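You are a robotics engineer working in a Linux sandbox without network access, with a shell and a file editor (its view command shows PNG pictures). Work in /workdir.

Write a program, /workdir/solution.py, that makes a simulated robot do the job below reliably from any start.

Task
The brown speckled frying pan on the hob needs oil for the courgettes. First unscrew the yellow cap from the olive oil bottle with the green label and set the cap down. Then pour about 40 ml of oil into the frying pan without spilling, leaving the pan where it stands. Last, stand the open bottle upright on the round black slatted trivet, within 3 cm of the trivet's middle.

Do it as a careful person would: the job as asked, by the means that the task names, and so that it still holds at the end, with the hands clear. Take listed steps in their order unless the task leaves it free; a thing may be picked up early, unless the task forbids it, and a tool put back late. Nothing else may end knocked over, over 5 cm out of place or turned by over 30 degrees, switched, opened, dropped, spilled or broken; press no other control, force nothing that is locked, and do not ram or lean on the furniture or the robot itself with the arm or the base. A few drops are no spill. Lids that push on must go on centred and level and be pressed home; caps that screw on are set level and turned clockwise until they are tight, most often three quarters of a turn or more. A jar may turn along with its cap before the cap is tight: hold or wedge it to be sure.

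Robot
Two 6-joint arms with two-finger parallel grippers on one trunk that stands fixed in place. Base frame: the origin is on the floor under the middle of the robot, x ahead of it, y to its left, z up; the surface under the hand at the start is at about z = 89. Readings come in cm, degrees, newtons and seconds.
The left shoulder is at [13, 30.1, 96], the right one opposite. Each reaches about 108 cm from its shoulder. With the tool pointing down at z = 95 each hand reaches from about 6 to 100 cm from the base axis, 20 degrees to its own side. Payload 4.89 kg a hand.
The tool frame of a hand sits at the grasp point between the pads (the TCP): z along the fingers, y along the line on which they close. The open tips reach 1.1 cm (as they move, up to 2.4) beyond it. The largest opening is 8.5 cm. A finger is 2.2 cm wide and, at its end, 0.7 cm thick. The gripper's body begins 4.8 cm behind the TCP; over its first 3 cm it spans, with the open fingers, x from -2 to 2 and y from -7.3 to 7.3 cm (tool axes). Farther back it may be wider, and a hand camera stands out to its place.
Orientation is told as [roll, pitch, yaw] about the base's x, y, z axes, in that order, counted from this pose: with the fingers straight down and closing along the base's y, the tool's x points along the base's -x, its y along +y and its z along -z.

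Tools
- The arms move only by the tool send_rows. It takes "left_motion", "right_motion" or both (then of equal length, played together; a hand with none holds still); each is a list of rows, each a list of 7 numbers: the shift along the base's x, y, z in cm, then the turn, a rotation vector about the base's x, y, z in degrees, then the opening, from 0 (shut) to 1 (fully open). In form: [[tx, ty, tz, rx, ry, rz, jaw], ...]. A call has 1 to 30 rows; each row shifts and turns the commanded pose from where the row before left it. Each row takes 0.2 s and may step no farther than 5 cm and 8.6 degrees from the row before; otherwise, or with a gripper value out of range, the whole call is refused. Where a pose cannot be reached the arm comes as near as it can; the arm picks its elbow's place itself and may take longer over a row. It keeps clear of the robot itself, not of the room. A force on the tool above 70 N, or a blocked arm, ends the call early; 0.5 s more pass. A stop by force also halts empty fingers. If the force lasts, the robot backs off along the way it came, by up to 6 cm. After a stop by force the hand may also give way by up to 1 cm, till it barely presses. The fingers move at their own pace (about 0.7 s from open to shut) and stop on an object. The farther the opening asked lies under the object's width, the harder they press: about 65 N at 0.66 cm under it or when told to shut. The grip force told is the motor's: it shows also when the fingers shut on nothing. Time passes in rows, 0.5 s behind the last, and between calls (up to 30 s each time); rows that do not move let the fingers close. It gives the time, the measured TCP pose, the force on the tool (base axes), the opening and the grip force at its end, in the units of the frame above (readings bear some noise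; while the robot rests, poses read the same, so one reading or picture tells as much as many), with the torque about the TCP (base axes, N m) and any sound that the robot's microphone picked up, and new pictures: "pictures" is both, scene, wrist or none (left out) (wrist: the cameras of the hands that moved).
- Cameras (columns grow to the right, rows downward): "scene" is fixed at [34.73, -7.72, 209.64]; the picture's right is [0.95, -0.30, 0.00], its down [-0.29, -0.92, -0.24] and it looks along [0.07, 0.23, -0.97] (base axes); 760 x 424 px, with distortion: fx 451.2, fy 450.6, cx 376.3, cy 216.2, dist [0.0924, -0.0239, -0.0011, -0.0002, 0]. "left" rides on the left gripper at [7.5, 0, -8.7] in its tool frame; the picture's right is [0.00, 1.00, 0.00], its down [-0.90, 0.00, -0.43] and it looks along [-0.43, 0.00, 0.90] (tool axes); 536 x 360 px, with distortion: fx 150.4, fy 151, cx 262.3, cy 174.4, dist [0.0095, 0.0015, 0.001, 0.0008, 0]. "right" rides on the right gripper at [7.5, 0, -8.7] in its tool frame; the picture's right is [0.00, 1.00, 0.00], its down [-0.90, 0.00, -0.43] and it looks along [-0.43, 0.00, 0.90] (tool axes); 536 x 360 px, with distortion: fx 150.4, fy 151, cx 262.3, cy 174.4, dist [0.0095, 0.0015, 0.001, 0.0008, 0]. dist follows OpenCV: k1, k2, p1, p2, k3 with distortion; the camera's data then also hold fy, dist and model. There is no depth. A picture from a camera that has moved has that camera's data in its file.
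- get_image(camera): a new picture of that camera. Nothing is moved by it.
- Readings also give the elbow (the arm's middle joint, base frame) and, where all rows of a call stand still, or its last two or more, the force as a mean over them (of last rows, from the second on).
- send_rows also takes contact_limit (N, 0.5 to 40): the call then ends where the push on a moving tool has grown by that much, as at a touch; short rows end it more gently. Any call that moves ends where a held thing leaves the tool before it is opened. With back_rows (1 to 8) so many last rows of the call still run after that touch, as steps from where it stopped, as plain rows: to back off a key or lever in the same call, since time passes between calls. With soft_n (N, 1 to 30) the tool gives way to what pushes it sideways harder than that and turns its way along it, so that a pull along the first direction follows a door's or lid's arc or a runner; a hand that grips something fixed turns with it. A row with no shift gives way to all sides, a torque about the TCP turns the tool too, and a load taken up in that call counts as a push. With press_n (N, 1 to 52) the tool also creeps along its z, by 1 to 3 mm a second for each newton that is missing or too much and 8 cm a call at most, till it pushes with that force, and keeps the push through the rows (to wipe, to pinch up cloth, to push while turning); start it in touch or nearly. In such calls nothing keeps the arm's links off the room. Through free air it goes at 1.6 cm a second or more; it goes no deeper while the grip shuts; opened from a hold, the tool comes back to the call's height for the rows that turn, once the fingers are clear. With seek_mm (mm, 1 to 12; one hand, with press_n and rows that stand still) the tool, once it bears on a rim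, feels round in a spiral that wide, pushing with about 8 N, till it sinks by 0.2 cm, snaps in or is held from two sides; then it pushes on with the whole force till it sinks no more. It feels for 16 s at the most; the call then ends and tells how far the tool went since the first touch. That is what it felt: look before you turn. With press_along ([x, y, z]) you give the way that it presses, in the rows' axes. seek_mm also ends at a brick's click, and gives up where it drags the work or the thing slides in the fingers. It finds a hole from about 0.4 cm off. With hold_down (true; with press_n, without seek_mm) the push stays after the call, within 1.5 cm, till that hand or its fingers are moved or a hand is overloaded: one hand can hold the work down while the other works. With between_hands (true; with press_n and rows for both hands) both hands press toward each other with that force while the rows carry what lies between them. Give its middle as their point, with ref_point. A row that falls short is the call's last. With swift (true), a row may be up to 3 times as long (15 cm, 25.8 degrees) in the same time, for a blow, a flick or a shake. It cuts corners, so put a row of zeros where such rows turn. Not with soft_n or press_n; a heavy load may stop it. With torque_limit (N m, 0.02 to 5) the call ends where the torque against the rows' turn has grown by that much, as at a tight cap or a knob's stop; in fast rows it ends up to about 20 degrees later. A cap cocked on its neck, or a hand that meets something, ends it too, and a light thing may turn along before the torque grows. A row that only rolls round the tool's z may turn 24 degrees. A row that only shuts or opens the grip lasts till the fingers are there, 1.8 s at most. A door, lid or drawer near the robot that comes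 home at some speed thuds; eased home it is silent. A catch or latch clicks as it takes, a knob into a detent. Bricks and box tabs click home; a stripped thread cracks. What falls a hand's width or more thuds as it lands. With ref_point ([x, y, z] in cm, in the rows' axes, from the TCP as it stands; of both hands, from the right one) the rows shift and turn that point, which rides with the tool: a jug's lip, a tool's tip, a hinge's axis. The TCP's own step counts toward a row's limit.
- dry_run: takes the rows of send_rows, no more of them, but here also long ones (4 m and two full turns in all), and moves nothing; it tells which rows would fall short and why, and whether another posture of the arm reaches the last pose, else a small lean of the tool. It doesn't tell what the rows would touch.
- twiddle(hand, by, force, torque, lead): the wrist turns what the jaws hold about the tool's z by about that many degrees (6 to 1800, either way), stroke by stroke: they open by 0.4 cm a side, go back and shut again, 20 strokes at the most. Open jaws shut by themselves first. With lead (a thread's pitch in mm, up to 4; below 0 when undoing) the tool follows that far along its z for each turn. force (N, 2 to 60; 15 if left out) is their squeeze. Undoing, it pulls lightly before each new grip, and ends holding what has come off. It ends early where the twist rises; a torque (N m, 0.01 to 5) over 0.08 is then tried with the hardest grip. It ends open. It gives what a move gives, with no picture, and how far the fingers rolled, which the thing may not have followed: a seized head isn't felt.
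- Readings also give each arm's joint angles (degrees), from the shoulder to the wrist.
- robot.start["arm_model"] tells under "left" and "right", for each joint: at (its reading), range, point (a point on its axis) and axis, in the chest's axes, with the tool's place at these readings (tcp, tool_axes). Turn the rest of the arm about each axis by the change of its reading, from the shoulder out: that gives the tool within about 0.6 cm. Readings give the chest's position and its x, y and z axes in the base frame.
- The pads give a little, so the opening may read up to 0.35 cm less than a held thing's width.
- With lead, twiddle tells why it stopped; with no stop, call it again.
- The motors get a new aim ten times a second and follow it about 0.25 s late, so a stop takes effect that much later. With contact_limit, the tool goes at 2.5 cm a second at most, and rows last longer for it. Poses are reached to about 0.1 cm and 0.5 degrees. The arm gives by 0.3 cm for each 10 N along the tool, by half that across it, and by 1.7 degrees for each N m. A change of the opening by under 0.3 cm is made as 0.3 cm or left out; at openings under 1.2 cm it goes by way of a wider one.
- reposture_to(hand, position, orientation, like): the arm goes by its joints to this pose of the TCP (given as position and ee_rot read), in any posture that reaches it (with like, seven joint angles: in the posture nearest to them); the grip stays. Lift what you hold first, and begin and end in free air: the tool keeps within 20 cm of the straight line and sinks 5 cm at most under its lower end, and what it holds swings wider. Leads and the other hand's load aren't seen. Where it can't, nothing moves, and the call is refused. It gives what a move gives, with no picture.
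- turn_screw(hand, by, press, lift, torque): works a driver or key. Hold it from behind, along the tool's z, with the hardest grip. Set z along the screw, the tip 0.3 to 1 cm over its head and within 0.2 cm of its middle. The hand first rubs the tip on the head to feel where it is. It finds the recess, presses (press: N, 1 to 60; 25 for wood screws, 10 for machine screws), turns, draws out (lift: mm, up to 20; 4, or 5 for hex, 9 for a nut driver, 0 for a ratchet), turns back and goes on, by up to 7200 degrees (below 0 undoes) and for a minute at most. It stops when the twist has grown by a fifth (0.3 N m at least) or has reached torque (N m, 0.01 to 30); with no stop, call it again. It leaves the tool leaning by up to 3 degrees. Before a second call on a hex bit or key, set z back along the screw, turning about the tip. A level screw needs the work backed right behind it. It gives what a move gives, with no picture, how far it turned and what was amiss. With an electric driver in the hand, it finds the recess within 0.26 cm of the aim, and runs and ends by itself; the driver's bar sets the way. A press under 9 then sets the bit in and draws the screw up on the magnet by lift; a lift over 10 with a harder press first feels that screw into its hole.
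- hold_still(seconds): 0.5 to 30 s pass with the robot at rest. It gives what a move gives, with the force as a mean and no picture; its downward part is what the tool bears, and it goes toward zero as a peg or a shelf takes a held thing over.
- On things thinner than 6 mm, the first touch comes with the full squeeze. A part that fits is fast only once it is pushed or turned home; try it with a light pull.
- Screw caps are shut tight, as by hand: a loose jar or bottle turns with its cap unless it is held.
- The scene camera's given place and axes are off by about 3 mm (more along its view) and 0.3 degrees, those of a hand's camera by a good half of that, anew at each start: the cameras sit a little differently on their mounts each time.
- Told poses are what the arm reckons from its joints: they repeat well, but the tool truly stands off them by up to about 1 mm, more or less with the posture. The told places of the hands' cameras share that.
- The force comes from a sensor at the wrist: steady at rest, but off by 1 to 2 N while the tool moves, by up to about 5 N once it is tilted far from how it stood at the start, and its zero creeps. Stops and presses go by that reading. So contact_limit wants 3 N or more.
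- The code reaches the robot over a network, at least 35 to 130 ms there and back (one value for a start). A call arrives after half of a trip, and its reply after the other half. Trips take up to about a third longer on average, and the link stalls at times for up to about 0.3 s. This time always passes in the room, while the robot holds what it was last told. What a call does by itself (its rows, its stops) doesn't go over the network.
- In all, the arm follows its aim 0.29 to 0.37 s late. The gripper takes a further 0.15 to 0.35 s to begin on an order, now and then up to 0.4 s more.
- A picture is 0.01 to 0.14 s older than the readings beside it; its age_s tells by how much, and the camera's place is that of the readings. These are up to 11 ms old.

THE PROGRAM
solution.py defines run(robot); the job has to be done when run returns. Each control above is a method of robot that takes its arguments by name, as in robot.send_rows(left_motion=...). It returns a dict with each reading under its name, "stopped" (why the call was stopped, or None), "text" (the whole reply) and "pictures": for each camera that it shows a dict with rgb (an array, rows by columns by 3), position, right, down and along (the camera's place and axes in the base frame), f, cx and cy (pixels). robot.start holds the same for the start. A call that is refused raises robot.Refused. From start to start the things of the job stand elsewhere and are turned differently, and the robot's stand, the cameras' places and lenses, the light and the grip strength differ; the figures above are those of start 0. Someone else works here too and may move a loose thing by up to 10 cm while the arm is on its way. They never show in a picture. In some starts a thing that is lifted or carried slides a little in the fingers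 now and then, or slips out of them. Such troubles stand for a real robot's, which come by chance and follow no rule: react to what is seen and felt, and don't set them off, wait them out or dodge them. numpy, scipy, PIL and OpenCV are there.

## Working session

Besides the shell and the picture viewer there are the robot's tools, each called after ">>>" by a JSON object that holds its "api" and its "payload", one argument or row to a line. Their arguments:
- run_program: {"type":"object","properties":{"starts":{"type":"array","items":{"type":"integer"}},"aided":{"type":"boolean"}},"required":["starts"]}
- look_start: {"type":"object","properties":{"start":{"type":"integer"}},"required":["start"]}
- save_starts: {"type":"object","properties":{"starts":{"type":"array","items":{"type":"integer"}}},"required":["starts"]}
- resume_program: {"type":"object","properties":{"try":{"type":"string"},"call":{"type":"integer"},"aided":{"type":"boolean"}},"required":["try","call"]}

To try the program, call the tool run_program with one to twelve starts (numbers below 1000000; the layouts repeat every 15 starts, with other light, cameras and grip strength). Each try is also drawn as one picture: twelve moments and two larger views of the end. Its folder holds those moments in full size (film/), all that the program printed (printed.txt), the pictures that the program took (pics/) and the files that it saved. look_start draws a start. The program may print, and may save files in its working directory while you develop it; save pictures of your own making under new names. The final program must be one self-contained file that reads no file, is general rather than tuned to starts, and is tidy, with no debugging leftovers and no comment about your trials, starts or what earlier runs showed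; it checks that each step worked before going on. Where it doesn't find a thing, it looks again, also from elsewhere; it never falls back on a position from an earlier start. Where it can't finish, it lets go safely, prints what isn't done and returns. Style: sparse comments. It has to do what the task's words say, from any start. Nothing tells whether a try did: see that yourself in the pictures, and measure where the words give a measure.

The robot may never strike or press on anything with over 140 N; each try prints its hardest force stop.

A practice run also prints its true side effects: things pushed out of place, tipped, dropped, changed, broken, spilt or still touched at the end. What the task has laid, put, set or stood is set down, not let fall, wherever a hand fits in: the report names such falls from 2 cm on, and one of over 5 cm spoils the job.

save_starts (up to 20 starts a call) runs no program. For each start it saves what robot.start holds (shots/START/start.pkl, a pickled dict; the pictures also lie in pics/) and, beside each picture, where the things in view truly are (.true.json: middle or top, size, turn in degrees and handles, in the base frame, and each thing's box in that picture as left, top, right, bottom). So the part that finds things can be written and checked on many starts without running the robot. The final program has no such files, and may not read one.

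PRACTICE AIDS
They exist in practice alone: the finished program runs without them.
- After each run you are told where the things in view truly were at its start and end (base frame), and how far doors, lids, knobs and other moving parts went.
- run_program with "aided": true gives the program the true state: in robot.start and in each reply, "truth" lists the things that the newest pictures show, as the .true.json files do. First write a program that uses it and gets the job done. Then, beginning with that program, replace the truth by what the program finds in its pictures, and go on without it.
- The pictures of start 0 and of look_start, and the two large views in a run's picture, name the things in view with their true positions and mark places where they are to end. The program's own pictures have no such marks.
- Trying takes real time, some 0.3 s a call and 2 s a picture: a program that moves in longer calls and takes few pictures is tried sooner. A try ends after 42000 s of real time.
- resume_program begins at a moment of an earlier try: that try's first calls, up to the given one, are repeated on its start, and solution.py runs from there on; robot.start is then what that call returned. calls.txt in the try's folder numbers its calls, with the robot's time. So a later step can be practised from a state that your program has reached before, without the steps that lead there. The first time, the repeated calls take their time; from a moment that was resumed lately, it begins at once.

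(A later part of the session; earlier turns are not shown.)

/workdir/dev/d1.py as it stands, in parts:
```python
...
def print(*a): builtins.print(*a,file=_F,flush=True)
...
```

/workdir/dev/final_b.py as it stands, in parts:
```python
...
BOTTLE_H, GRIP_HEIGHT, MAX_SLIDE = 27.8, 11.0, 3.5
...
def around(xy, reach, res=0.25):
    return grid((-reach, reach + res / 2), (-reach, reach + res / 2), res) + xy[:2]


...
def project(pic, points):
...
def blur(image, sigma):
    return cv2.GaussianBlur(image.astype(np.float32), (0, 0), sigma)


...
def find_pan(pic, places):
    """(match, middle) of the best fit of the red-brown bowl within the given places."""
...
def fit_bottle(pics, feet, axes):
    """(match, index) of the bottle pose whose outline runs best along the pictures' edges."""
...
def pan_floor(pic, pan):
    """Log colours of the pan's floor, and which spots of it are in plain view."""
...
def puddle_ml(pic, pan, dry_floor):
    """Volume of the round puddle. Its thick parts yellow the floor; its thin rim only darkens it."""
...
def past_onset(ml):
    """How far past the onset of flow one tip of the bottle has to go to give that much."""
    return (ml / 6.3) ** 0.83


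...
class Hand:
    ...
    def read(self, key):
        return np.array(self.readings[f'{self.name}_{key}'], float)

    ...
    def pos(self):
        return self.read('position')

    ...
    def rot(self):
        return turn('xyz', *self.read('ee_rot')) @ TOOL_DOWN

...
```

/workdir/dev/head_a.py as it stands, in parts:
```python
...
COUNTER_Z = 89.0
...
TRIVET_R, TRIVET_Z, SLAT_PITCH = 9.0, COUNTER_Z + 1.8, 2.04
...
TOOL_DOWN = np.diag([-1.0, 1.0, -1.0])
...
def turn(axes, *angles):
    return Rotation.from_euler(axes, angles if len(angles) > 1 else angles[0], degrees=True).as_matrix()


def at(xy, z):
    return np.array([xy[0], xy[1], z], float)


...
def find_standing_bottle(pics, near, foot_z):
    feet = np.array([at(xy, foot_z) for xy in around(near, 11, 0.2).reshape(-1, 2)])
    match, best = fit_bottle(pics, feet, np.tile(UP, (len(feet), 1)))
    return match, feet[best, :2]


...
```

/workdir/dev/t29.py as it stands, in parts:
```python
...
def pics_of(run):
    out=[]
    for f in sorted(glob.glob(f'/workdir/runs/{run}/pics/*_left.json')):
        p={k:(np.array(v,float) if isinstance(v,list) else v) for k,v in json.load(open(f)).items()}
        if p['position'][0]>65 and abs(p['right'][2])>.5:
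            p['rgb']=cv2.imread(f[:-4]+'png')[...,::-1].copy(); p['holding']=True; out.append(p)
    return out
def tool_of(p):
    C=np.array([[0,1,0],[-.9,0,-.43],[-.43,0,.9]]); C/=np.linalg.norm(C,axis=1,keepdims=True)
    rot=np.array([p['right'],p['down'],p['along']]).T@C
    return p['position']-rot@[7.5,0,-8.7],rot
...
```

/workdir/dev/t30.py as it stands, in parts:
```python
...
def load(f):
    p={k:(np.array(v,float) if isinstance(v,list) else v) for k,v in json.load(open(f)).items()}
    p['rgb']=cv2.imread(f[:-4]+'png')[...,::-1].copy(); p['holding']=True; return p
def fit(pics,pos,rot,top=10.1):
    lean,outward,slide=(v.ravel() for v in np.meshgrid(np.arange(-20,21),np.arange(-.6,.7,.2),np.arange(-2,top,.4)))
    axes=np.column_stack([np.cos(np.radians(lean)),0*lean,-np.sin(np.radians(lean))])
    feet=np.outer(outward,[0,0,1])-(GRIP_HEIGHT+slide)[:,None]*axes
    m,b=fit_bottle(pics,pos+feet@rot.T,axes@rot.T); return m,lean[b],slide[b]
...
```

View /tmp/026_start88.png

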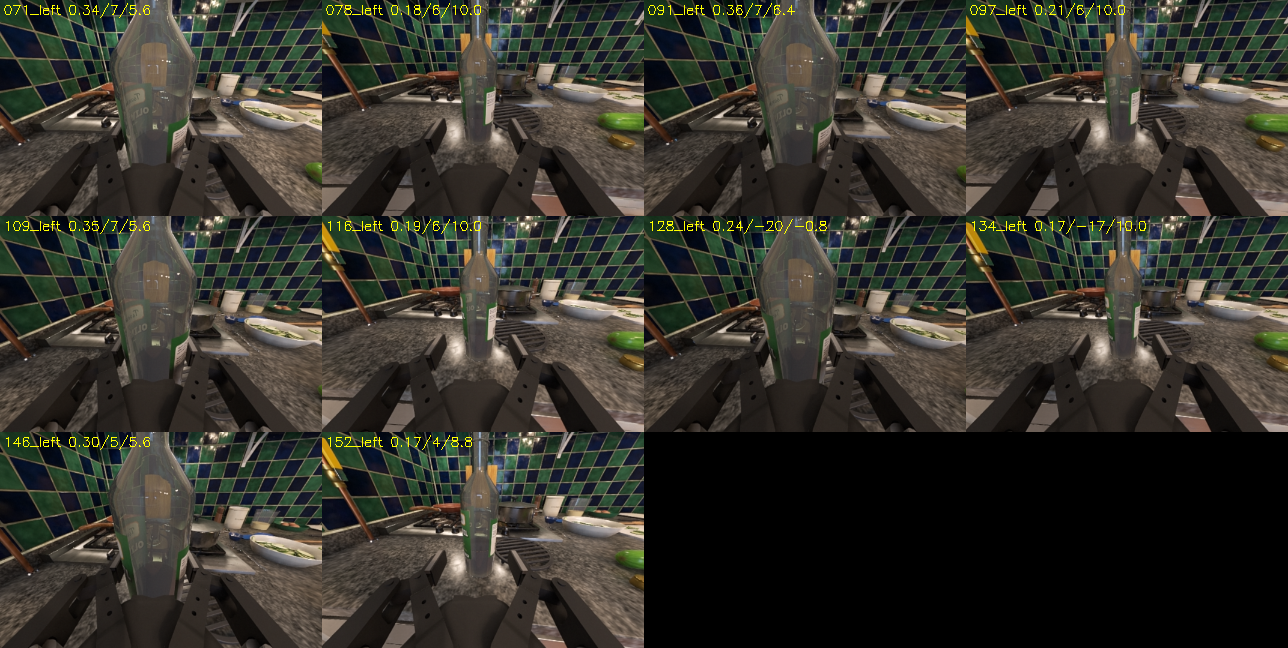

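View /tmp/026_start82.png

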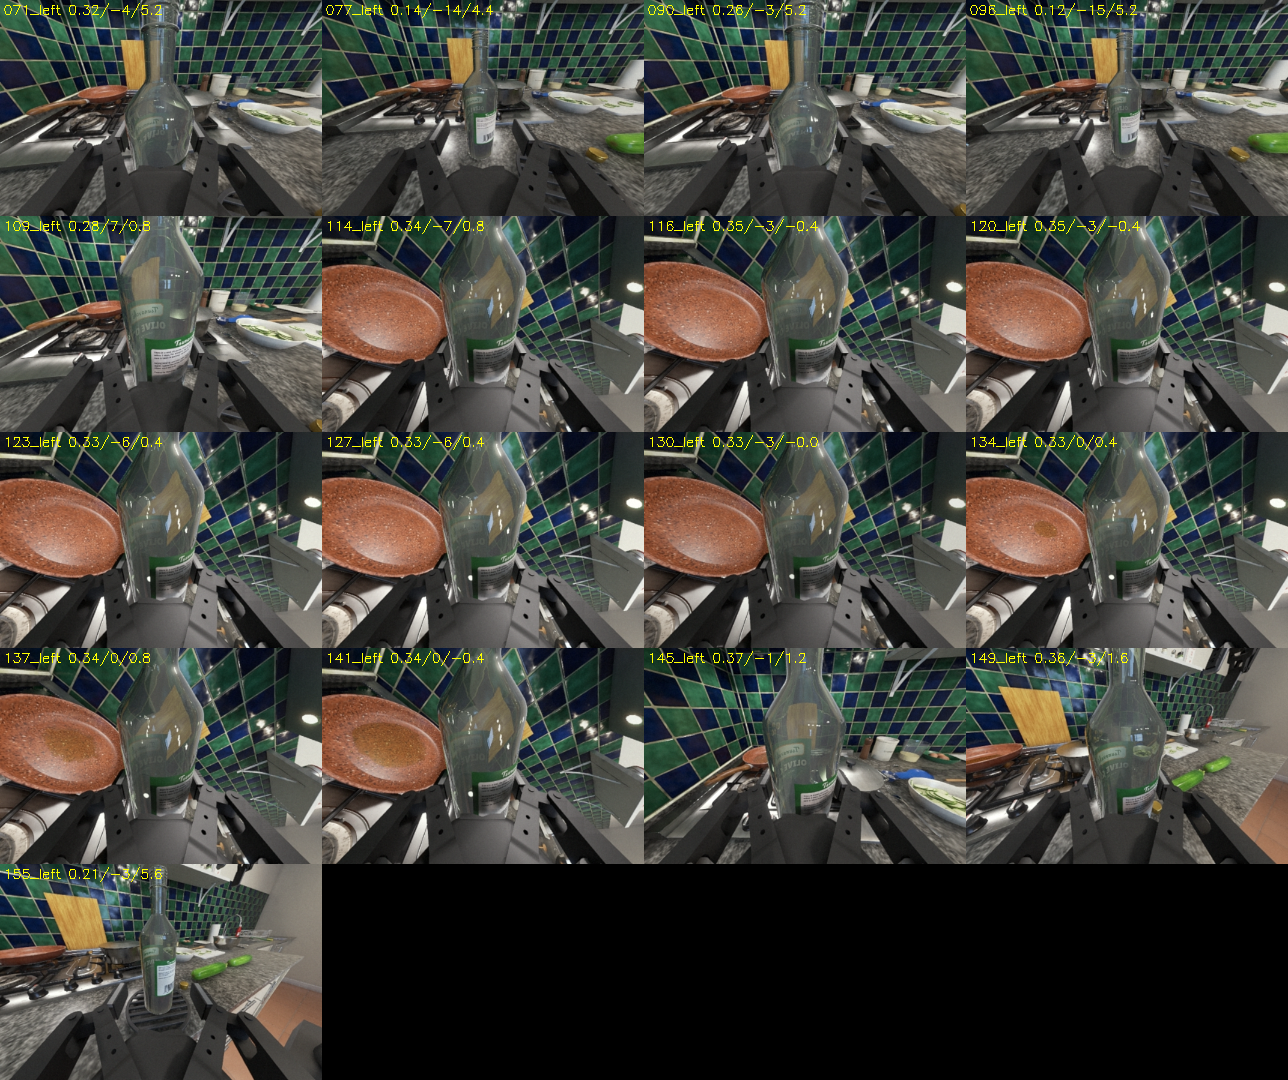

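```bash
cd /workdir/dev; cat > t33.py <<'E'
from t30 import *
lean,outward,slide=(v.ravel() for v in np.meshgrid(np.arange(-20,21),np.arange(-.6,.7,.2),np.arange(-2,10.1,.4)))
axes=np.column_stack([np.cos(np.radians(lean)),0*lean,-np.sin(np.radians(lean))])
feet=np.outer(outward,[0,0,1])-(GRIP_HEIGHT+slide)[:,None]*axes
def two(ps,pos,rot):
    out=[]
    for k in (slide<3.5,slide>=3.5):
        m,b=fit_bottle(ps,pos+feet[k]@rot.T,axes[k]@rot.T); out+=[m,lean[k][b],slide[k][b]]
    return '%.2f/%d/%.1f vs %.2f/%d/%.1f'%tuple(out),out[0]-out[3]
def draw(p,pos,rot,l,s,col,im):
    ax=rot@[np.cos(np.radians(l)),0,-np.sin(np.radians(l))]; ft=pos-(11+s)*ax
    h=np.arange(1.5,26,.6)[:,None]; r=np.interp(h,[18,19.2,22.1],[3.68,3.4,1.25])
    ac=np.cross(ax,ft-p['position']); d=max(np.linalg.norm(ac),4.5); ac/=d; sn=r/d
    mid=ft+h*ax-r*sn*np.cross(ac,ax)
    for sd in(-1,1):
        for u in project(p,mid+sd*r*np.sqrt(1-sn**2)*ac): cv2.circle(im,tuple((u*2).astype(int).tolist()),2,col,-1)
if __name__=='__main__':
    for run,pairs in (('026_start88',((71,80),(91,99),(109,118),(128,136),(146,154))),('026_start82',((71,79),(90,98)))):
        for a,b in pairs:
            p=load(f'../runs/{run}/pics/{a:03d}_left.json'); pos,rot=tool_of(p)
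            fs=[f for f in sorted(glob.glob(f'../runs/{run}/pics/*.json')) if int(f[-14:].split('/')[-1][:3])>a]
            back=load(fs[0]); r=load(fs[1]); dz=pos[2]-tool_of(back)[0][2]; r['position']=r['position']+[0,0,dz]
            print(run,a,'dz %.1f'%dz,'left',two([p],pos,rot)[0],'| both',two([p,r],pos,rot)[0],'| right',two([r],pos,rot)[0])
    M=[]
    for run in sorted(glob.glob('/workdir/runs/02[13456]_*')):
        fs=sorted(glob.glob(run+'/pics/*.json'))
        for i,f in enumerate(fs):
            if f.endswith('left.json') and fs[i-1].endswith('right.json') and int(f[-13:-10])-int(fs[i-1][-14:-11])<=2:
                p=load(f); pos,rot=tool_of(p)
                if rot[2,0]>.95 and pos[2]>106:
                    s,m=two([p,load(fs[i-1])],pos,rot); M.append(m)
                    if m<.05: print(run[14:],pos.round(1),s)
    print(np.sort(M).round(2))
    p=load('../runs/026_start88/pics/071_left.json'); pos,rot=tool_of(p); im=cv2.resize(p['rgb'][...,::-1],None,fx=2,fy=2)
    draw(p,pos,rot,7,5.6,(0,0,255),im); draw(p,pos,rot,0,0,(0,255,0),im); cv2.imwrite('/tmp/a.png',im[:600,250:820])
E
python3 t33.py
```

```text
026_start88 71 dz 8.0 left 0.27/-9/-0.0 vs 0.34/7/5.6 | both 0.36/1/1.6 vs 0.35/0/3.6 | right 0.53/0/1.6 vs 0.49/0/3.6
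026_start88 91 dz 7.9 left 0.31/-17/1.2 vs 0.36/7/6.4 | both 0.37/0/-0.0 vs 0.37/0/3.6 | right 0.53/0/3.2 vs 0.53/0/3.6
026_start88 109 dz 8.0 left 0.29/-9/-0.0 vs 0.35/7/5.6 | both 0.36/0/-0.0 vs 0.35/0/3.6 | right 0.55/0/3.2 vs 0.53/0/3.6
026_start88 128 dz 7.9 left 0.24/-20/-0.8 vs 0.24/20/4.0 | both 0.33/0/3.2 vs 0.33/0/4.0 | right 0.59/1/-0.8 vs 0.57/0/4.0
026_start88 146 dz 7.9 left 0.29/14/0.8 vs 0.30/5/5.6 | both 0.36/1/-0.8 vs 0.33/0/3.6 | right 0.54/0/3.2 vs 0.54/0/3.6
026_start82 71 dz 3.3 left 0.23/-2/2.8 vs 0.32/-4/5.2 | both 0.24/-4/3.2 vs 0.32/-4/5.2 | right 0.34/-1/1.6 vs 0.43/-1/4.4
026_start82 90 dz 3.1 left 0.23/8/-2.0 vs 0.26/-3/5.2 | both 0.26/-3/3.2 vs 0.34/-2/5.6 | right 0.39/-2/2.8 vs 0.44/-1/4.4
024_start67 [ 38.3  -8.1 108.8] 0.26/8/3.2 vs 0.35/5/4.8
024_start74 [ 33.9  -4.5 108.8] 0.34/5/3.2 vs 0.33/8/3.6
025_start62 [ 45.9   8.3 113. ] 0.25/1/3.2 vs 0.42/0/6.0
025_start64 [ 41.3  17.1 110.8] 0.34/3/2.4 vs 0.29/5/4.0
025_start67 [ 52.   13.9 118. ] 0.34/5/2.4 vs 0.32/6/3.6
025_start67 [ 38.3  -8.1 110.9] 0.39/6/2.4 vs 0.35/6/3.6
025_start72 [ 47.    9.1 111.9] 0.30/1/3.2 vs 0.39/1/4.8
025_start72 [ 51.8  14.1 118. ] 0.28/3/0.4 vs 0.26/-1/3.6
026_start81 [ 52.  14. 118.] 0.26/-4/0.4 vs 0.23/-2/3.6
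026_start82 [ 52.1  14.2 118. ] 0.31/-3/1.2 vs 0.30/0/3.6
026_start83 [ 52.  14. 118.] 0.29/0/2.0 vs 0.25/3/4.0
026_start84 [ 51.8  14.1 117.9] 0.31/-4/2.4 vs 0.30/6/4.0
026_start84 [ 51.    1.8 111.2] 0.37/4/3.2 vs 0.33/4/3.6
026_start85 [ 52.   14.1 118. ] 0.30/-1/0.8 vs 0.26/-2/3.6
026_start86 [ 51.9  14.  118. ] 0.34/3/0.4 vs 0.31/2/3.6
026_start87 [ 52.1  14.1 117.9] 0.32/4/2.8 vs 0.32/4/4.0
026_start87 [ 48.2 -11.6 110.9] 0.38/5/3.2 vs 0.37/4/4.0
026_start91 [ 52.   14.1 117.9] 0.23/2/2.8 vs 0.28/1/5.2
026_start91 [ 4.960e+01 -1.000e-01  1.133e+02] 0.24/19/3.2 vs 0.28/19/4.8
026_start91 [ 52.1  14.1 118.1] 0.27/2/0.4 vs 0.24/2/4.0
026_start93 [ 51.8  13.9 118. ] 0.33/-2/-0.4 vs 0.29/0/3.6
[-0.17 -0.09 -0.09 -0.05 -0.04  0.    0.01  0.01  0.01  0.01  0.02  0.02
  0.02  0.03  0.03  0.04  0.04  0.04  0.04  0.05  0.05  0.05  0.05  0.05
  0.06  0.06  0.06  0.06  0.06  0.06  0.07  0.07  0.07  0.08  0.08  0.08
  0.08  0.08  0.08  0.09  0.09  0.09  0.09  0.09  0.09  0.09  0.1   0.1
  0.1   0.1   0.11  0.11  0.11  0.11  0.11  0.11  0.11  0.11  0.12  0.12
  0.14  0.14]
```

```bash
cd /workdir/dev; cat > t34.py <<'E'
from t30 import *
import re
def replay(run):
    P=pics_of(run)
    if len(P)<4: return None
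    pos,rot=tool_of(P[1]); guess=(pos+13*rot[:,2]+16.8*rot[:,0])[:2]
    pan=find_pan(P[0],around(guess,30))[1]; dry=pan_floor(P[1],pan)
    ml=[puddle_ml(p,pan,dry) for p in P[2:]]
    tilt,poured,out=84.,0,[]
    for m in ml:
        fresh=max(m-poured,0); poured+=fresh; missing=40-poured; portion=missing if missing<19 else min(missing-12,20)
        out.append((tilt,m,fresh,portion))
        tilt+=fresh/45+past_onset(max(portion,0))-past_onset(fresh) if fresh>.8 else .6 if poured else 2
    return P,pan,dry,out
if __name__=='__main__':
  S={}
  for run in sorted(r.split('/')[-1] for r in glob.glob('/workdir/runs/02[46]_*')):
    r=replay(run)
    if r and run!='024_start64':
        S[run]=r[3]; print(run,' '.join('%.1f:%.1f(+%.1f,next %.0f)'%o for o in r[3] if o[1]>0),'|',re.findall(r'about (\d+) ml',open(f'../runs/{run}/printed.txt').read()))
  pickle.dump(S,open('seq26.pkl','wb'))
E
python3 t34.py
```

```text
024_start60 92.0:5.5(+5.5,next 20) 93.8:22.0(+16.5,next 18) 94.4:42.4(+20.4,next -2) | ['43']
024_start61 90.0:4.0(+4.0,next 20) 92.0:19.9(+15.9,next 8) 91.4:32.0(+12.1,next 8) 91.2:41.1(+9.1,next -1) | ['41']
024_start62 92.0:7.0(+7.0,next 20) 93.7:26.4(+19.4,next 14) 93.5:38.6(+12.3,next 1) | ['39']
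024_start65 90.0:4.9(+4.9,next 20) 91.9:26.7(+21.9,next 13) 91.4:42.0(+15.3,next -2) | ['42']
024_start66 92.0:11.8(+11.8,next 16) 92.8:19.7(+8.0,next 8) 93.0:32.7(+12.9,next 7) 92.6:38.8(+6.2,next 1) | ['39']
024_start67 92.0:3.0(+3.0,next 20) 94.1:20.0(+17.0,next 8) 93.4:23.9(+3.8,next 16) 95.1:43.7(+19.8,next -4) | ['45']
024_start68 92.0:5.3(+5.3,next 20) 93.9:23.6(+18.3,next 16) 94.0:37.8(+14.1,next 2) | ['38']
024_start69 92.0:19.2(+19.2,next 9) 91.2:27.5(+8.3,next 12) 91.9:40.8(+13.3,next -1) | ['41']
024_start72 90.0:6.1(+6.1,next 20) 91.8:23.9(+17.7,next 16) 92.0:40.5(+16.7,next -1) | ['41']
024_start74 92.0:7.6(+7.6,next 20) 93.6:26.1(+18.5,next 14) 93.5:39.6(+13.5,next 0) | ['40']
024_start78 92.0:4.6(+4.6,next 20) 93.9:25.9(+21.3,next 14) 93.6:40.7(+14.8,next -1) | ['41']
026_start80 92.0:14.6(+14.6,next 13) 92.2:25.1(+10.5,next 15) 92.9:42.3(+17.2,next -2) | ['43']
026_start81 92.0:3.7(+3.7,next 20) 94.1:23.5(+19.9,next 16) 94.1:42.8(+19.3,next -3) | ['43']
026_start82 92.0:6.7(+6.7,next 20) 93.7:29.2(+22.5,next 11) 92.9:47.1(+17.9,next -7) | ['47']
026_start83 90.0:4.6(+4.6,next 20) 91.9:20.4(+15.8,next 8) 91.3:34.1(+13.6,next 6) 90.7:41.8(+7.7,next -2) | ['42']
026_start84 90.0:2.2(+2.2,next 20) 92.2:21.9(+19.8,next 18) 92.5:42.6(+20.6,next -3) | ['42']
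026_start85 92.0:12.1(+12.1,next 16) 92.7:25.4(+13.4,next 15) 93.1:44.3(+18.8,next -4) | ['44']
026_start86 92.0:17.6(+17.6,next 10) 91.6:25.8(+8.2,next 14) 92.5:37.8(+11.9,next 2) | ['38']
026_start87 92.0:8.1(+8.1,next 20) 93.5:33.4(+25.3,next 7) 92.0:35.2(+1.8,next 5) 92.5:47.9(+12.7,next -8) | ['48']
026_start89 94.0:4.7(+4.7,next 20) 95.9:25.3(+20.6,next 15) 95.7:42.7(+17.4,next -3) | ['43']
026_start91 92.0:10.9(+10.9,next 17) 92.9:24.4(+13.4,next 16) 93.5:45.6(+21.2,next -6) | ['46']
026_start93 92.0:19.7(+19.7,next 8) 91.1:31.7(+12.1,next 8) 90.9:40.6(+8.9,next -1) | ['40']
```

View /tmp/a.png

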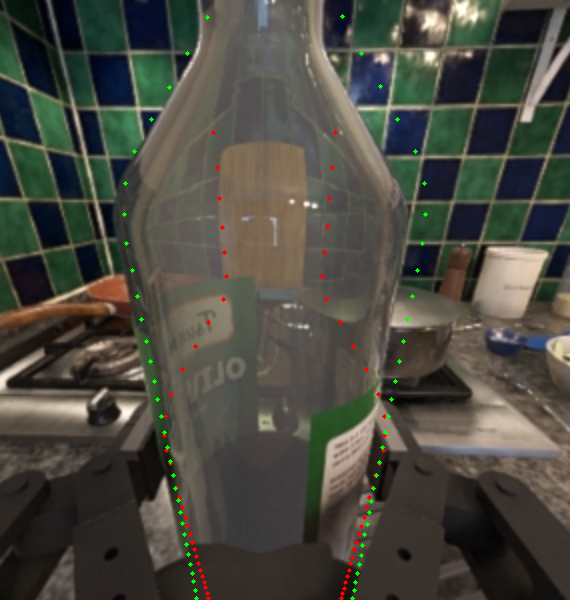

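```bash
cd /workdir/dev; ls ../runs/026_start91/pics | grep png | tail -14 | tr '\n' ' '; cat > t35.py <<'E'
from t33 import *
run='026_start91'
p=load(f'../runs/{run}/pics/112_left.json'); pos,rot=tool_of(p); r=load(f'../runs/{run}/pics/111_right.json')
print(fit([p,r],pos,rot),fit([r],pos,rot),fit([p],pos,rot))
ims=[]
for q in (p,r):
    im=cv2.resize(q['rgb'][...,::-1],None,fx=2,fy=2); raw=im.copy()
    draw(q,pos,rot,19,4.8,(0,0,255),im); draw(q,pos,rot,8,5.2,(0,255,0),im); ims.append((raw,im))
cv2.imwrite('/tmp/a.png',np.hstack([ims[0][1][:,280:780],ims[1][1]]))
E
python3 t35.py
```

```text
108_right.png 109_left.png 111_right.png 112_left.png 119_left.png 121_right.png 131_left.png 135_right.png 136_left.png 138_right.png 139_left.png 146_left.png 148_right.png 150_right.png (np.float64(0.27983030282022214), np.int64(19), np.float64(4.799999999999999)) (np.float64(0.3961834410523459), np.int64(19), np.float64(5.599999999999998)) (np.float64(0.28069973494326744), np.int64(6), np.float64(5.199999999999998))
```

View /tmp/a.png

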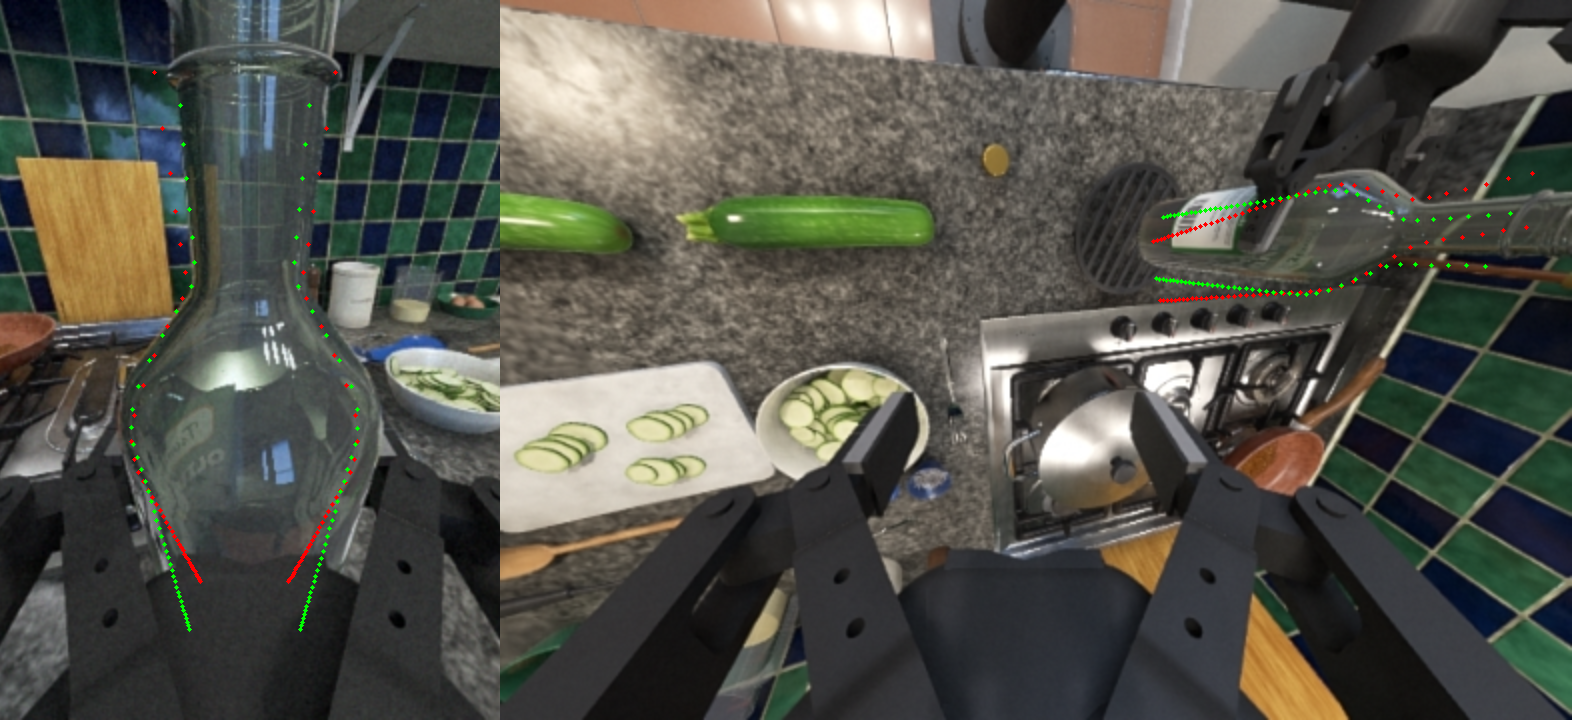

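```bash
cd /workdir/dev; cat > t36.py <<'E'
from t30 import *
import head_a
def mount(run):
    M,C=[],[]
    for f in sorted(glob.glob(run+'/pics/*_left.json'))[1:6]:
        p=load(f); pos,rot=tool_of(p)
        for y in (32,15,0):
            if np.linalg.norm(pos-[43,y,133])<1.5:
                M.append(TOOL_DOWN.T@(p['position']-[43,y,133])); C.append(np.array([p['right'],p['down'],p['along']])@TOOL_DOWN)
    u,_,v=np.linalg.svd(np.mean(C,0)); return np.mean(M,0),u@v
def pose(p,m):
    rot=np.array([p['right'],p['down'],p['along']]).T@m[1]; return p['position']-rot@m[0],rot
A,B=[],[]
for run in sorted(glob.glob('/workdir/runs/02[13456]_*')+glob.glob('/workdir/runs/014*')):
    m=mount(run); name=run[14:]
    fs=sorted(glob.glob(run+'/pics/*.json')); P=[load(f) for f in fs]; n=[int(f.split('/')[-1][:3]) for f in fs]; L=[f.endswith('left.json') for f in fs]
    for i,p in enumerate(P):
        if not L[i]: continue
        pos,rot=pose(p,m)
        if pos[0]>65 and abs(p['right'][2])>.5: B.append((name,n[i],'pan',p,pos,rot))
        elif rot[2,0]>.95 and 106<pos[2]<119:
            nxt=next((j for j in range(i+1,len(P)) if L[j]),None)
            pair=not L[i-1] and n[i]-n[i-1]==1
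            if pair and nxt and nxt==i+1 and not L[nxt+1]:
                bpos,brot=pose(P[nxt],m)
                if np.linalg.norm(bpos[:2]-pos[:2])<8: continue
                fz=TRIVET_Z if nxt+4>len(P) or name in('023_start41','026_start91') else COUNTER_Z
                match,xy=find_standing_bottle([P[nxt],P[nxt+1]],(bpos+10*brot[:,2])[:2],fz)
                A.append(dict(name=name,n=n[i],pics=[P[i-1],p],pos=pos,rot=rot,rel=bpos+10*brot[:,2],xy=xy,fz=fz,match=match))
            if pair or abs(pos[2]-108)<.4 or abs(pos[2]-118)<.4: B.append((name,n[i],'up',p,pos,rot))
    print(name,m[0].round(2),end='; ')
for a in A:
    top=5.1 if a['name']<'025' else 10.1
    _,lean,slide=fit(a['pics'],a['pos'],a['rot'],top)
    up=a['rot']@turn('Y',-lean); foot=up.T@(at(a['xy'],a['fz'])-a['rel']); a['foot']=foot; a['old']=(lean,slide)
    print('\n',a['name'],a['n'],'old',lean,round(slide,1),'true foot',foot.round(1),'%.2f'%a['match'],end='')
pickle.dump((A,B),open('/tmp/held.pkl','wb')); print(len(A),len(B))
E
python3 t36.py
```

```text
014_start3 [ 7.49 -0.05 -8.67]; 014_start5 [ 7.39  0.01 -8.68]; 021_start40 [ 7.67 -0.02 -8.71]; 021_start41 [ 7.62 -0.15 -8.66]; 021_start42 [ 7.42  0.02 -8.71]; 021_start43 [ 7.56  0.04 -8.73]; 021_start44 [ 7.56  0.04 -8.68]; 021_start48 [ 7.41 -0.09 -8.71]; 023_start40 [ 7.67 -0.05 -8.68]; 023_start41 [ 7.61 -0.14 -8.68]; 023_start42 [ 7.37 -0.02 -8.72]; 023_start43 [ 7.62 -0.01 -8.69]; 023_start44 [ 7.58  0.05 -8.67]; 023_start48 [ 7.37 -0.08 -8.73]; 024_start60 [ 7.44 -0.09 -8.73]; 024_start61 [ 7.44  0.14 -8.71]; 024_start62 [ 7.48 -0.15 -8.71]; 024_start64 [ 7.52 -0.11 -8.69]; 024_start65 [ 7.56 -0.01 -8.7 ]; 024_start66 [ 7.65  0.04 -8.72]; 024_start67 [ 7.48 -0.16 -8.71]; 024_start68 [ 7.39 -0.03 -8.71]; 024_start69 [ 7.6  -0.09 -8.71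]; 024_start72 [ 7.59  0.04 -8.71]; 024_start74 [ 7.63  0.05 -8.7 ]; 024_start78 [ 7.44  0.04 -8.74]; 025_start60 [ 7.48 -0.14 -8.75]; 025_start62 [ 7.45 -0.15 -8.71]; 025_start64 [ 7.5  -0.12 -8.7 ]; 025_start67 [ 7.5  -0.15 -8.7 ]; 025_start72 [ 7.63  0.09 -8.72]; 025_start74 [ 7.59 -0.05 -8.72]; 026_start80 [ 7.51 -0.12 -8.7 ]; 026_start81 [ 7.44  0.08 -8.68]; 026_start82 [ 7.48  0.14 -8.66]; 026_start83 [ 7.44 -0.03 -8.7 ]; 026_start84 [ 7.53  0.05 -8.73]; 026_start85 [ 7.39 -0.02 -8.72]; 026_start86 [ 7.44  0.15 -8.73]; 026_start87 [ 7.42 -0.01 -8.72]; 026_start88 [ 7.52  0.08 -8.69]; 026_start89 [ 7.61  0.07 -8.71]; 026_start91 [ 7.4  -0.05 -8.68]; 026_start93 [ 7.64 -0.07 -8.71]; 
 014_start3 95 old 1 3.2 true foot [-13.6  -0.3  -1. ] 0.43
 014_start5 111 old 2 1.2 true foot [-12.1  -0.3  -0.4] 0.48
 021_start40 114 old 1 -0.0 true foot [-11.   -0.   -0.3] 0.49
 021_start41 111 old 1 -0.0 true foot [-10.9  -0.4   0.3] 0.51
 021_start42 114 old 1 1.2 true foot [-11.9   0.    0.1] 0.47
 021_start43 111 old 1 -0.0 true foot [-11.    0.3   0.9] 0.53
 021_start44 139 old -1 -0.0 true foot [-10.8  -0.3  -0.2] 0.40
 021_start48 111 old 0 -0.0 true foot [-11.2  -0.2  -0.6] 0.53
 023_start40 142 old 1 -0.0 true foot [-10.8   0.2   0.1] 0.51
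 023_start41 152 old 1 -0.0 true foot [-11.1  -0.5  -3.3] 0.46
 023_start41 176 old 0 -0.0 true foot [-10.9  -0.4   0.5] 0.46
 023_start42 126 old 2 1.2 true foot [-12.1  -0.2   0. ] 0.50
 023_start43 116 old 0 -0.0 true foot [-11.    0.3   0.6] 0.54
 023_start44 111 old -2 -0.0 true foot [-11.    0.1  -0.1] 0.49
 024_start60 110 old 1 0.4 true foot [-11.1   0.1  -0. ] 0.52
 024_start61 110 old 2 -0.0 true foot [-11.2   0.1  -0.2] 0.53
 024_start62 110 old 0 0.4 true foot [-11.   -0.1  -0.3] 0.47
 024_start65 107 old -1 -0.0 true foot [-11.2   0.2  -0.1] 0.50
 024_start66 114 old 2 0.8 true foot [-11.7   0.2   0.3] 0.57
 024_start67 113 old 4 4.8 true foot [-16.1  -0.2   1. ] 0.47
 024_start68 110 old 1 -0.4 true foot [-11.1  -0.    0.2] 0.57
 024_start69 110 old 0 0.4 true foot [-10.9   0.1  -0.4] 0.54
 024_start72 106 old 1 -0.0 true foot [-11.    0.    0.6] 0.48
 024_start74 110 old 8 3.2 true foot [-13.9   0.1   1.7] 0.50
 024_start78 110 old -1 0.4 true foot [-11.   -0.   -1.1] 0.53
 025_start60 138 old 1 0.4 true foot [-11.1  -0.    0.8] 0.47
 025_start62 88 old -3 6.4 true foot [-17.3  -0.3  -1.2] 0.48
 025_start62 150 old -1 0.8 true foot [-11.1  -0.2  -0.3] 0.47
 025_start64 113 old 1 2.4 true foot [-13.  -0.  -0.] 0.56
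 025_start67 116 old 7 2.4 true foot [-13.7  -0.    1.2] 0.49
 025_start72 112 old 1 4.8 true foot [-15.5   0.2  -0.1] 0.48
 025_start72 146 old 2 -0.0 true foot [-11.    0.2   0.4] 0.50
 025_start74 112 old 2 0.8 true foot [-11.4  -0.1   0.2] 0.50
 026_start80 112 old -1 -0.0 true foot [-11.2  -0.1  -0.1] 0.55
 026_start81 112 old 2 0.8 true foot [-12.    0.2  -0.8] 0.54
 026_start82 149 old 1 1.2 true foot [-12.5   0.2  -0.2] 0.49
 026_start83 112 old 3 2.8 true foot [-13.    0.1   0.4] 0.54
 026_start84 109 old 3 2.8 true foot [-13.3   0.2   0.1] 0.49
 026_start85 112 old 1 0.4 true foot [-11.1  -0.1  -0.3] 0.43
 026_start86 112 old 1 -0.0 true foot [-11.    0.1   0.4] 0.56
 026_start87 116 old 5 3.2 true foot [-13.4  -0.5   0. ] 0.52
 026_start89 114 old 1 -0.0 true foot [-11.    0.1  -0.5] 0.46
 026_start91 112 old 18 5.2 true foot [-16.8   0.1   0.1] 0.48
 026_start91 139 old 1 0.4 true foot [-11.1   0.   -0. ] 0.52
 026_start93 112 old -2 -0.0 true foot [-11.1   0.1  -0.8] 0.5245 472
```

```bash
cd /workdir/dev; nproc; cat > t37.py <<'E'
from t30 import *
import sys
from multiprocessing import Pool
cv2.setNumThreads(1)
A,B=pickle.load(open('/tmp/held.pkl','rb'))
lean,outward,side,slide=(v.ravel() for v in np.meshgrid(np.arange(-12,13,2),np.arange(-1.5,1.3,.3),np.arange(-.3,.31,.15),np.arange(-1.2,9,.4)))
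axes=np.column_stack([np.cos(np.radians(lean)),0*lean,-np.sin(np.radians(lean))])
feet=np.column_stack([0*side,side,outward])-(GRIP_HEIGHT+slide)[:,None]*axes
def scores(pic,feet,axes,left):
    heights=np.arange(1.5,26.0,.6)[:,None]; radii=np.interp(heights,[18,19.2,22.1],[3.68,3.4,1.25])
    dv,du=np.gradient(blur(np.log(pic['rgb'].astype(np.float32)+8),.7),axis=(0,1))
    slope=((du+1j*dv)**2).sum(2)/((du**2+dv**2).sum(2)+.01); slope=np.dstack([slope.real,slope.imag]).astype(np.float32)
    across=np.cross(axes,feet-pic['position'])[:,None]; distance=np.maximum(np.linalg.norm(across,axis=2,keepdims=True),4.5)
    across,sine=across/distance,radii/distance
    middle=feet[:,None]+heights*axes[:,None]-radii*sine*np.cross(across,axes[:,None])
    out=np.zeros((5,len(feet)))
    for s in(-1,1):
        px=project(pic,middle+s*radii*np.sqrt(1-sine**2)*across)
        edge=cv2.remap(slope,px[...,0],px[...,1],cv2.INTER_LINEAR)@[1,1j]
        step=np.gradient(px@[1,1j],axis=1); e=-(edge/np.exp(2j*np.angle(step))).real
        w=np.minimum(abs(step),30)*(px[...,1]>0)*(px[...,0]<535)
        vis=(px[...,1]<pic['cy']+50) if left else 1
        out+=[e.mean(1)/2,(e*w).sum(1),w.sum(1),(e*w*vis).sum(1),(w*vis).sum(1)]
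    return out.astype(np.float32)
def doA(a): return [scores(p,a['pos']+feet@a['rot'].T,axes@a['rot'].T,i) for i,p in enumerate(a['pics'])]
def doB(b): return scores(b[3],b[4]+feet@b[5].T,axes@b[5].T,1)
if __name__=='__main__':
    print(len(feet)); t=time.time()
    with Pool(4) as P: pickle.dump((P.map(doA,A),P.map(doB,B)),open('/tmp/sc.pkl','wb'))
    print(time.time()-t)
E
python3 t37.py
cat > t38.py <<'E'
from t37 import *
SA,SB=pickle.load(open('/tmp/sc.pkl','rb'))
V={'plain':lambda s:s[0],'len':lambda s:s[1]/s[2],'vis':lambda s:s[3]/s[4],'sum':lambda s:s[3]/450,'mix':lambda s:s[3]/np.sqrt(450*s[4])}
slid=lambda b:(b[0]=='024_start64') or (b[0]=='026_start82' and b[1] in(71,90)) or (b[0]=='025_start72' and b[1]<113) or (b[0]=='025_start62' and b[1]<89) or (b[0]=='025_start60' and b[1]<75) or (b[0]=='026_start91' and b[1] in(109,112))
grey=lambda b:b[0] in('024_start67','024_start74','025_start67','026_start83','026_start84','026_start87','026_start91','014_start3','025_start64')
for k,f in V.items():
    m=np.array([f(s)[slide<3.5].max()-f(s)[slide>=3.5].max() for s in SB])
    good=[(round(float(x),2),b[0],b[1],b[2]) for x,b in zip(m,B) if not slid(b) and not grey(b)]
    bad=[(round(float(x),2),b[0],b[1]) for x,b in zip(m,B) if slid(b)]
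    print(k,'\n  seated worst',sorted(good)[:5],'\n  slid worst',sorted(bad)[::-1][:6])
for kr in('plain','len'):
  for kl in V:
    E=[]
    for a,(r,l) in zip(A,SA):
        if a['name']=='023_start41' and a['n']==152: continue
        b=(V[kr](r)+V[kl](l)).argmax(); E.append([*(feet[b]-a['foot']),lean[b]])
    E=np.array(E); print(kr,kl,'rms',np.sqrt((E**2).mean(0)).round(2),'max',abs(E).max(0).round(1))
E
python3 t38.py
```

```text
2
16900
103.95642304420471
plain 
  seated worst [(-0.06, '026_start85', 109, 'up'), (-0.05, '026_start88', 128, 'up'), (-0.03, '021_start41', 111, 'up'), (-0.03, '025_start60', 135, 'up'), (-0.02, '025_start62', 147, 'up')] 
  slid worst [(-0.04, '024_start64', 93), (-0.05, '025_start62', 81), (-0.05, '024_start64', 86), (-0.06, '025_start72', 98), (-0.06, '024_start64', 90), (-0.07, '026_start91', 109)]
len 
  seated worst [(0.12, '026_start82', 145, 'up'), (0.12, '026_start88', 146, 'up'), (0.14, '021_start42', 103, 'pan'), (0.14, '025_start74', 108, 'up'), (0.14, '026_start88', 128, 'up')] 
  slid worst [(-0.0, '024_start64', 93), (0.0, '024_start64', 90), (-0.02, '024_start64', 86), (-0.07, '024_start64', 79), (-0.1, '026_start91', 112), (-0.1, '026_start91', 109)]
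vis 
  seated worst [(0.16, '025_start60', 135, 'up'), (0.17, '026_start82', 145, 'up'), (0.17, '026_start88', 128, 'up'), (0.17, '026_start89', 71, 'up'), (0.18, '026_start82', 109, 'up')] 
  slid worst [(0.06, '024_start64', 93), (-0.03, '024_start64', 90), (-0.09, '024_start64', 86), (-0.18, '026_start91', 109), (-0.19, '026_start82', 71), (-0.23, '026_start91', 112)]
sum 
  seated worst [(0.16, '026_start82', 145, 'up'), (0.18, '026_start88', 146, 'up'), (0.19, '026_start82', 109, 'up'), (0.21, '021_start42', 103, 'pan'), (0.21, '026_start89', 71, 'up')] 
  slid worst [(0.14, '024_start64', 93), (0.13, '024_start64', 86), (0.08, '024_start64', 90), (0.08, '024_start64', 79), (0.04, '024_start64', 77), (0.02, '024_start64', 83)]
mix 
  seated worst [(0.17, '026_start82', 145, 'up'), (0.18, '026_start82', 109, 'up'), (0.18, '026_start88', 146, 'up'), (0.19, '026_start89', 71, 'up'), (0.2, '021_start42', 103, 'pan')] 
  slid worst [(0.12, '024_start64', 93), (0.08, '024_start64', 90), (0.03, '024_start64', 86), (-0.08, '024_start64', 79), (-0.11, '024_start64', 77), (-0.12, '026_start82', 71)]
plain plain rms [0.34 0.19 0.39 2.39] max [1.  0.4 1.  8. ]
plain len rms [0.3  0.16 0.42 2.41] max [0.8 0.4 1.  8. ]
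plain vis rms [0.28 0.16 0.46 2.54] max [0.8 0.4 1.3 8. ]
plain sum rms [0.27 0.15 0.49 2.54] max [0.8 0.4 1.3 8. ]
plain mix rms [0.28 0.16 0.47 2.54] max [0.8 0.4 1.3 8. ]
len plain rms [0.31 0.21 0.66 2.84] max [ 0.8  0.4  2.6 10. ]
len len rms [0.3  0.17 0.58 2.66] max [0.8 0.4 1.7 8. ]
len vis rms [0.27 0.17 0.54 2.26] max [0.6 0.4 1.6 8. ]
len sum rms [0.3  0.16 0.61 2.56] max [0.8 0.4 1.7 8. ]
len mix rms [0.29 0.16 0.6  2.45] max [0.8 0.4 1.7 8. ]
```

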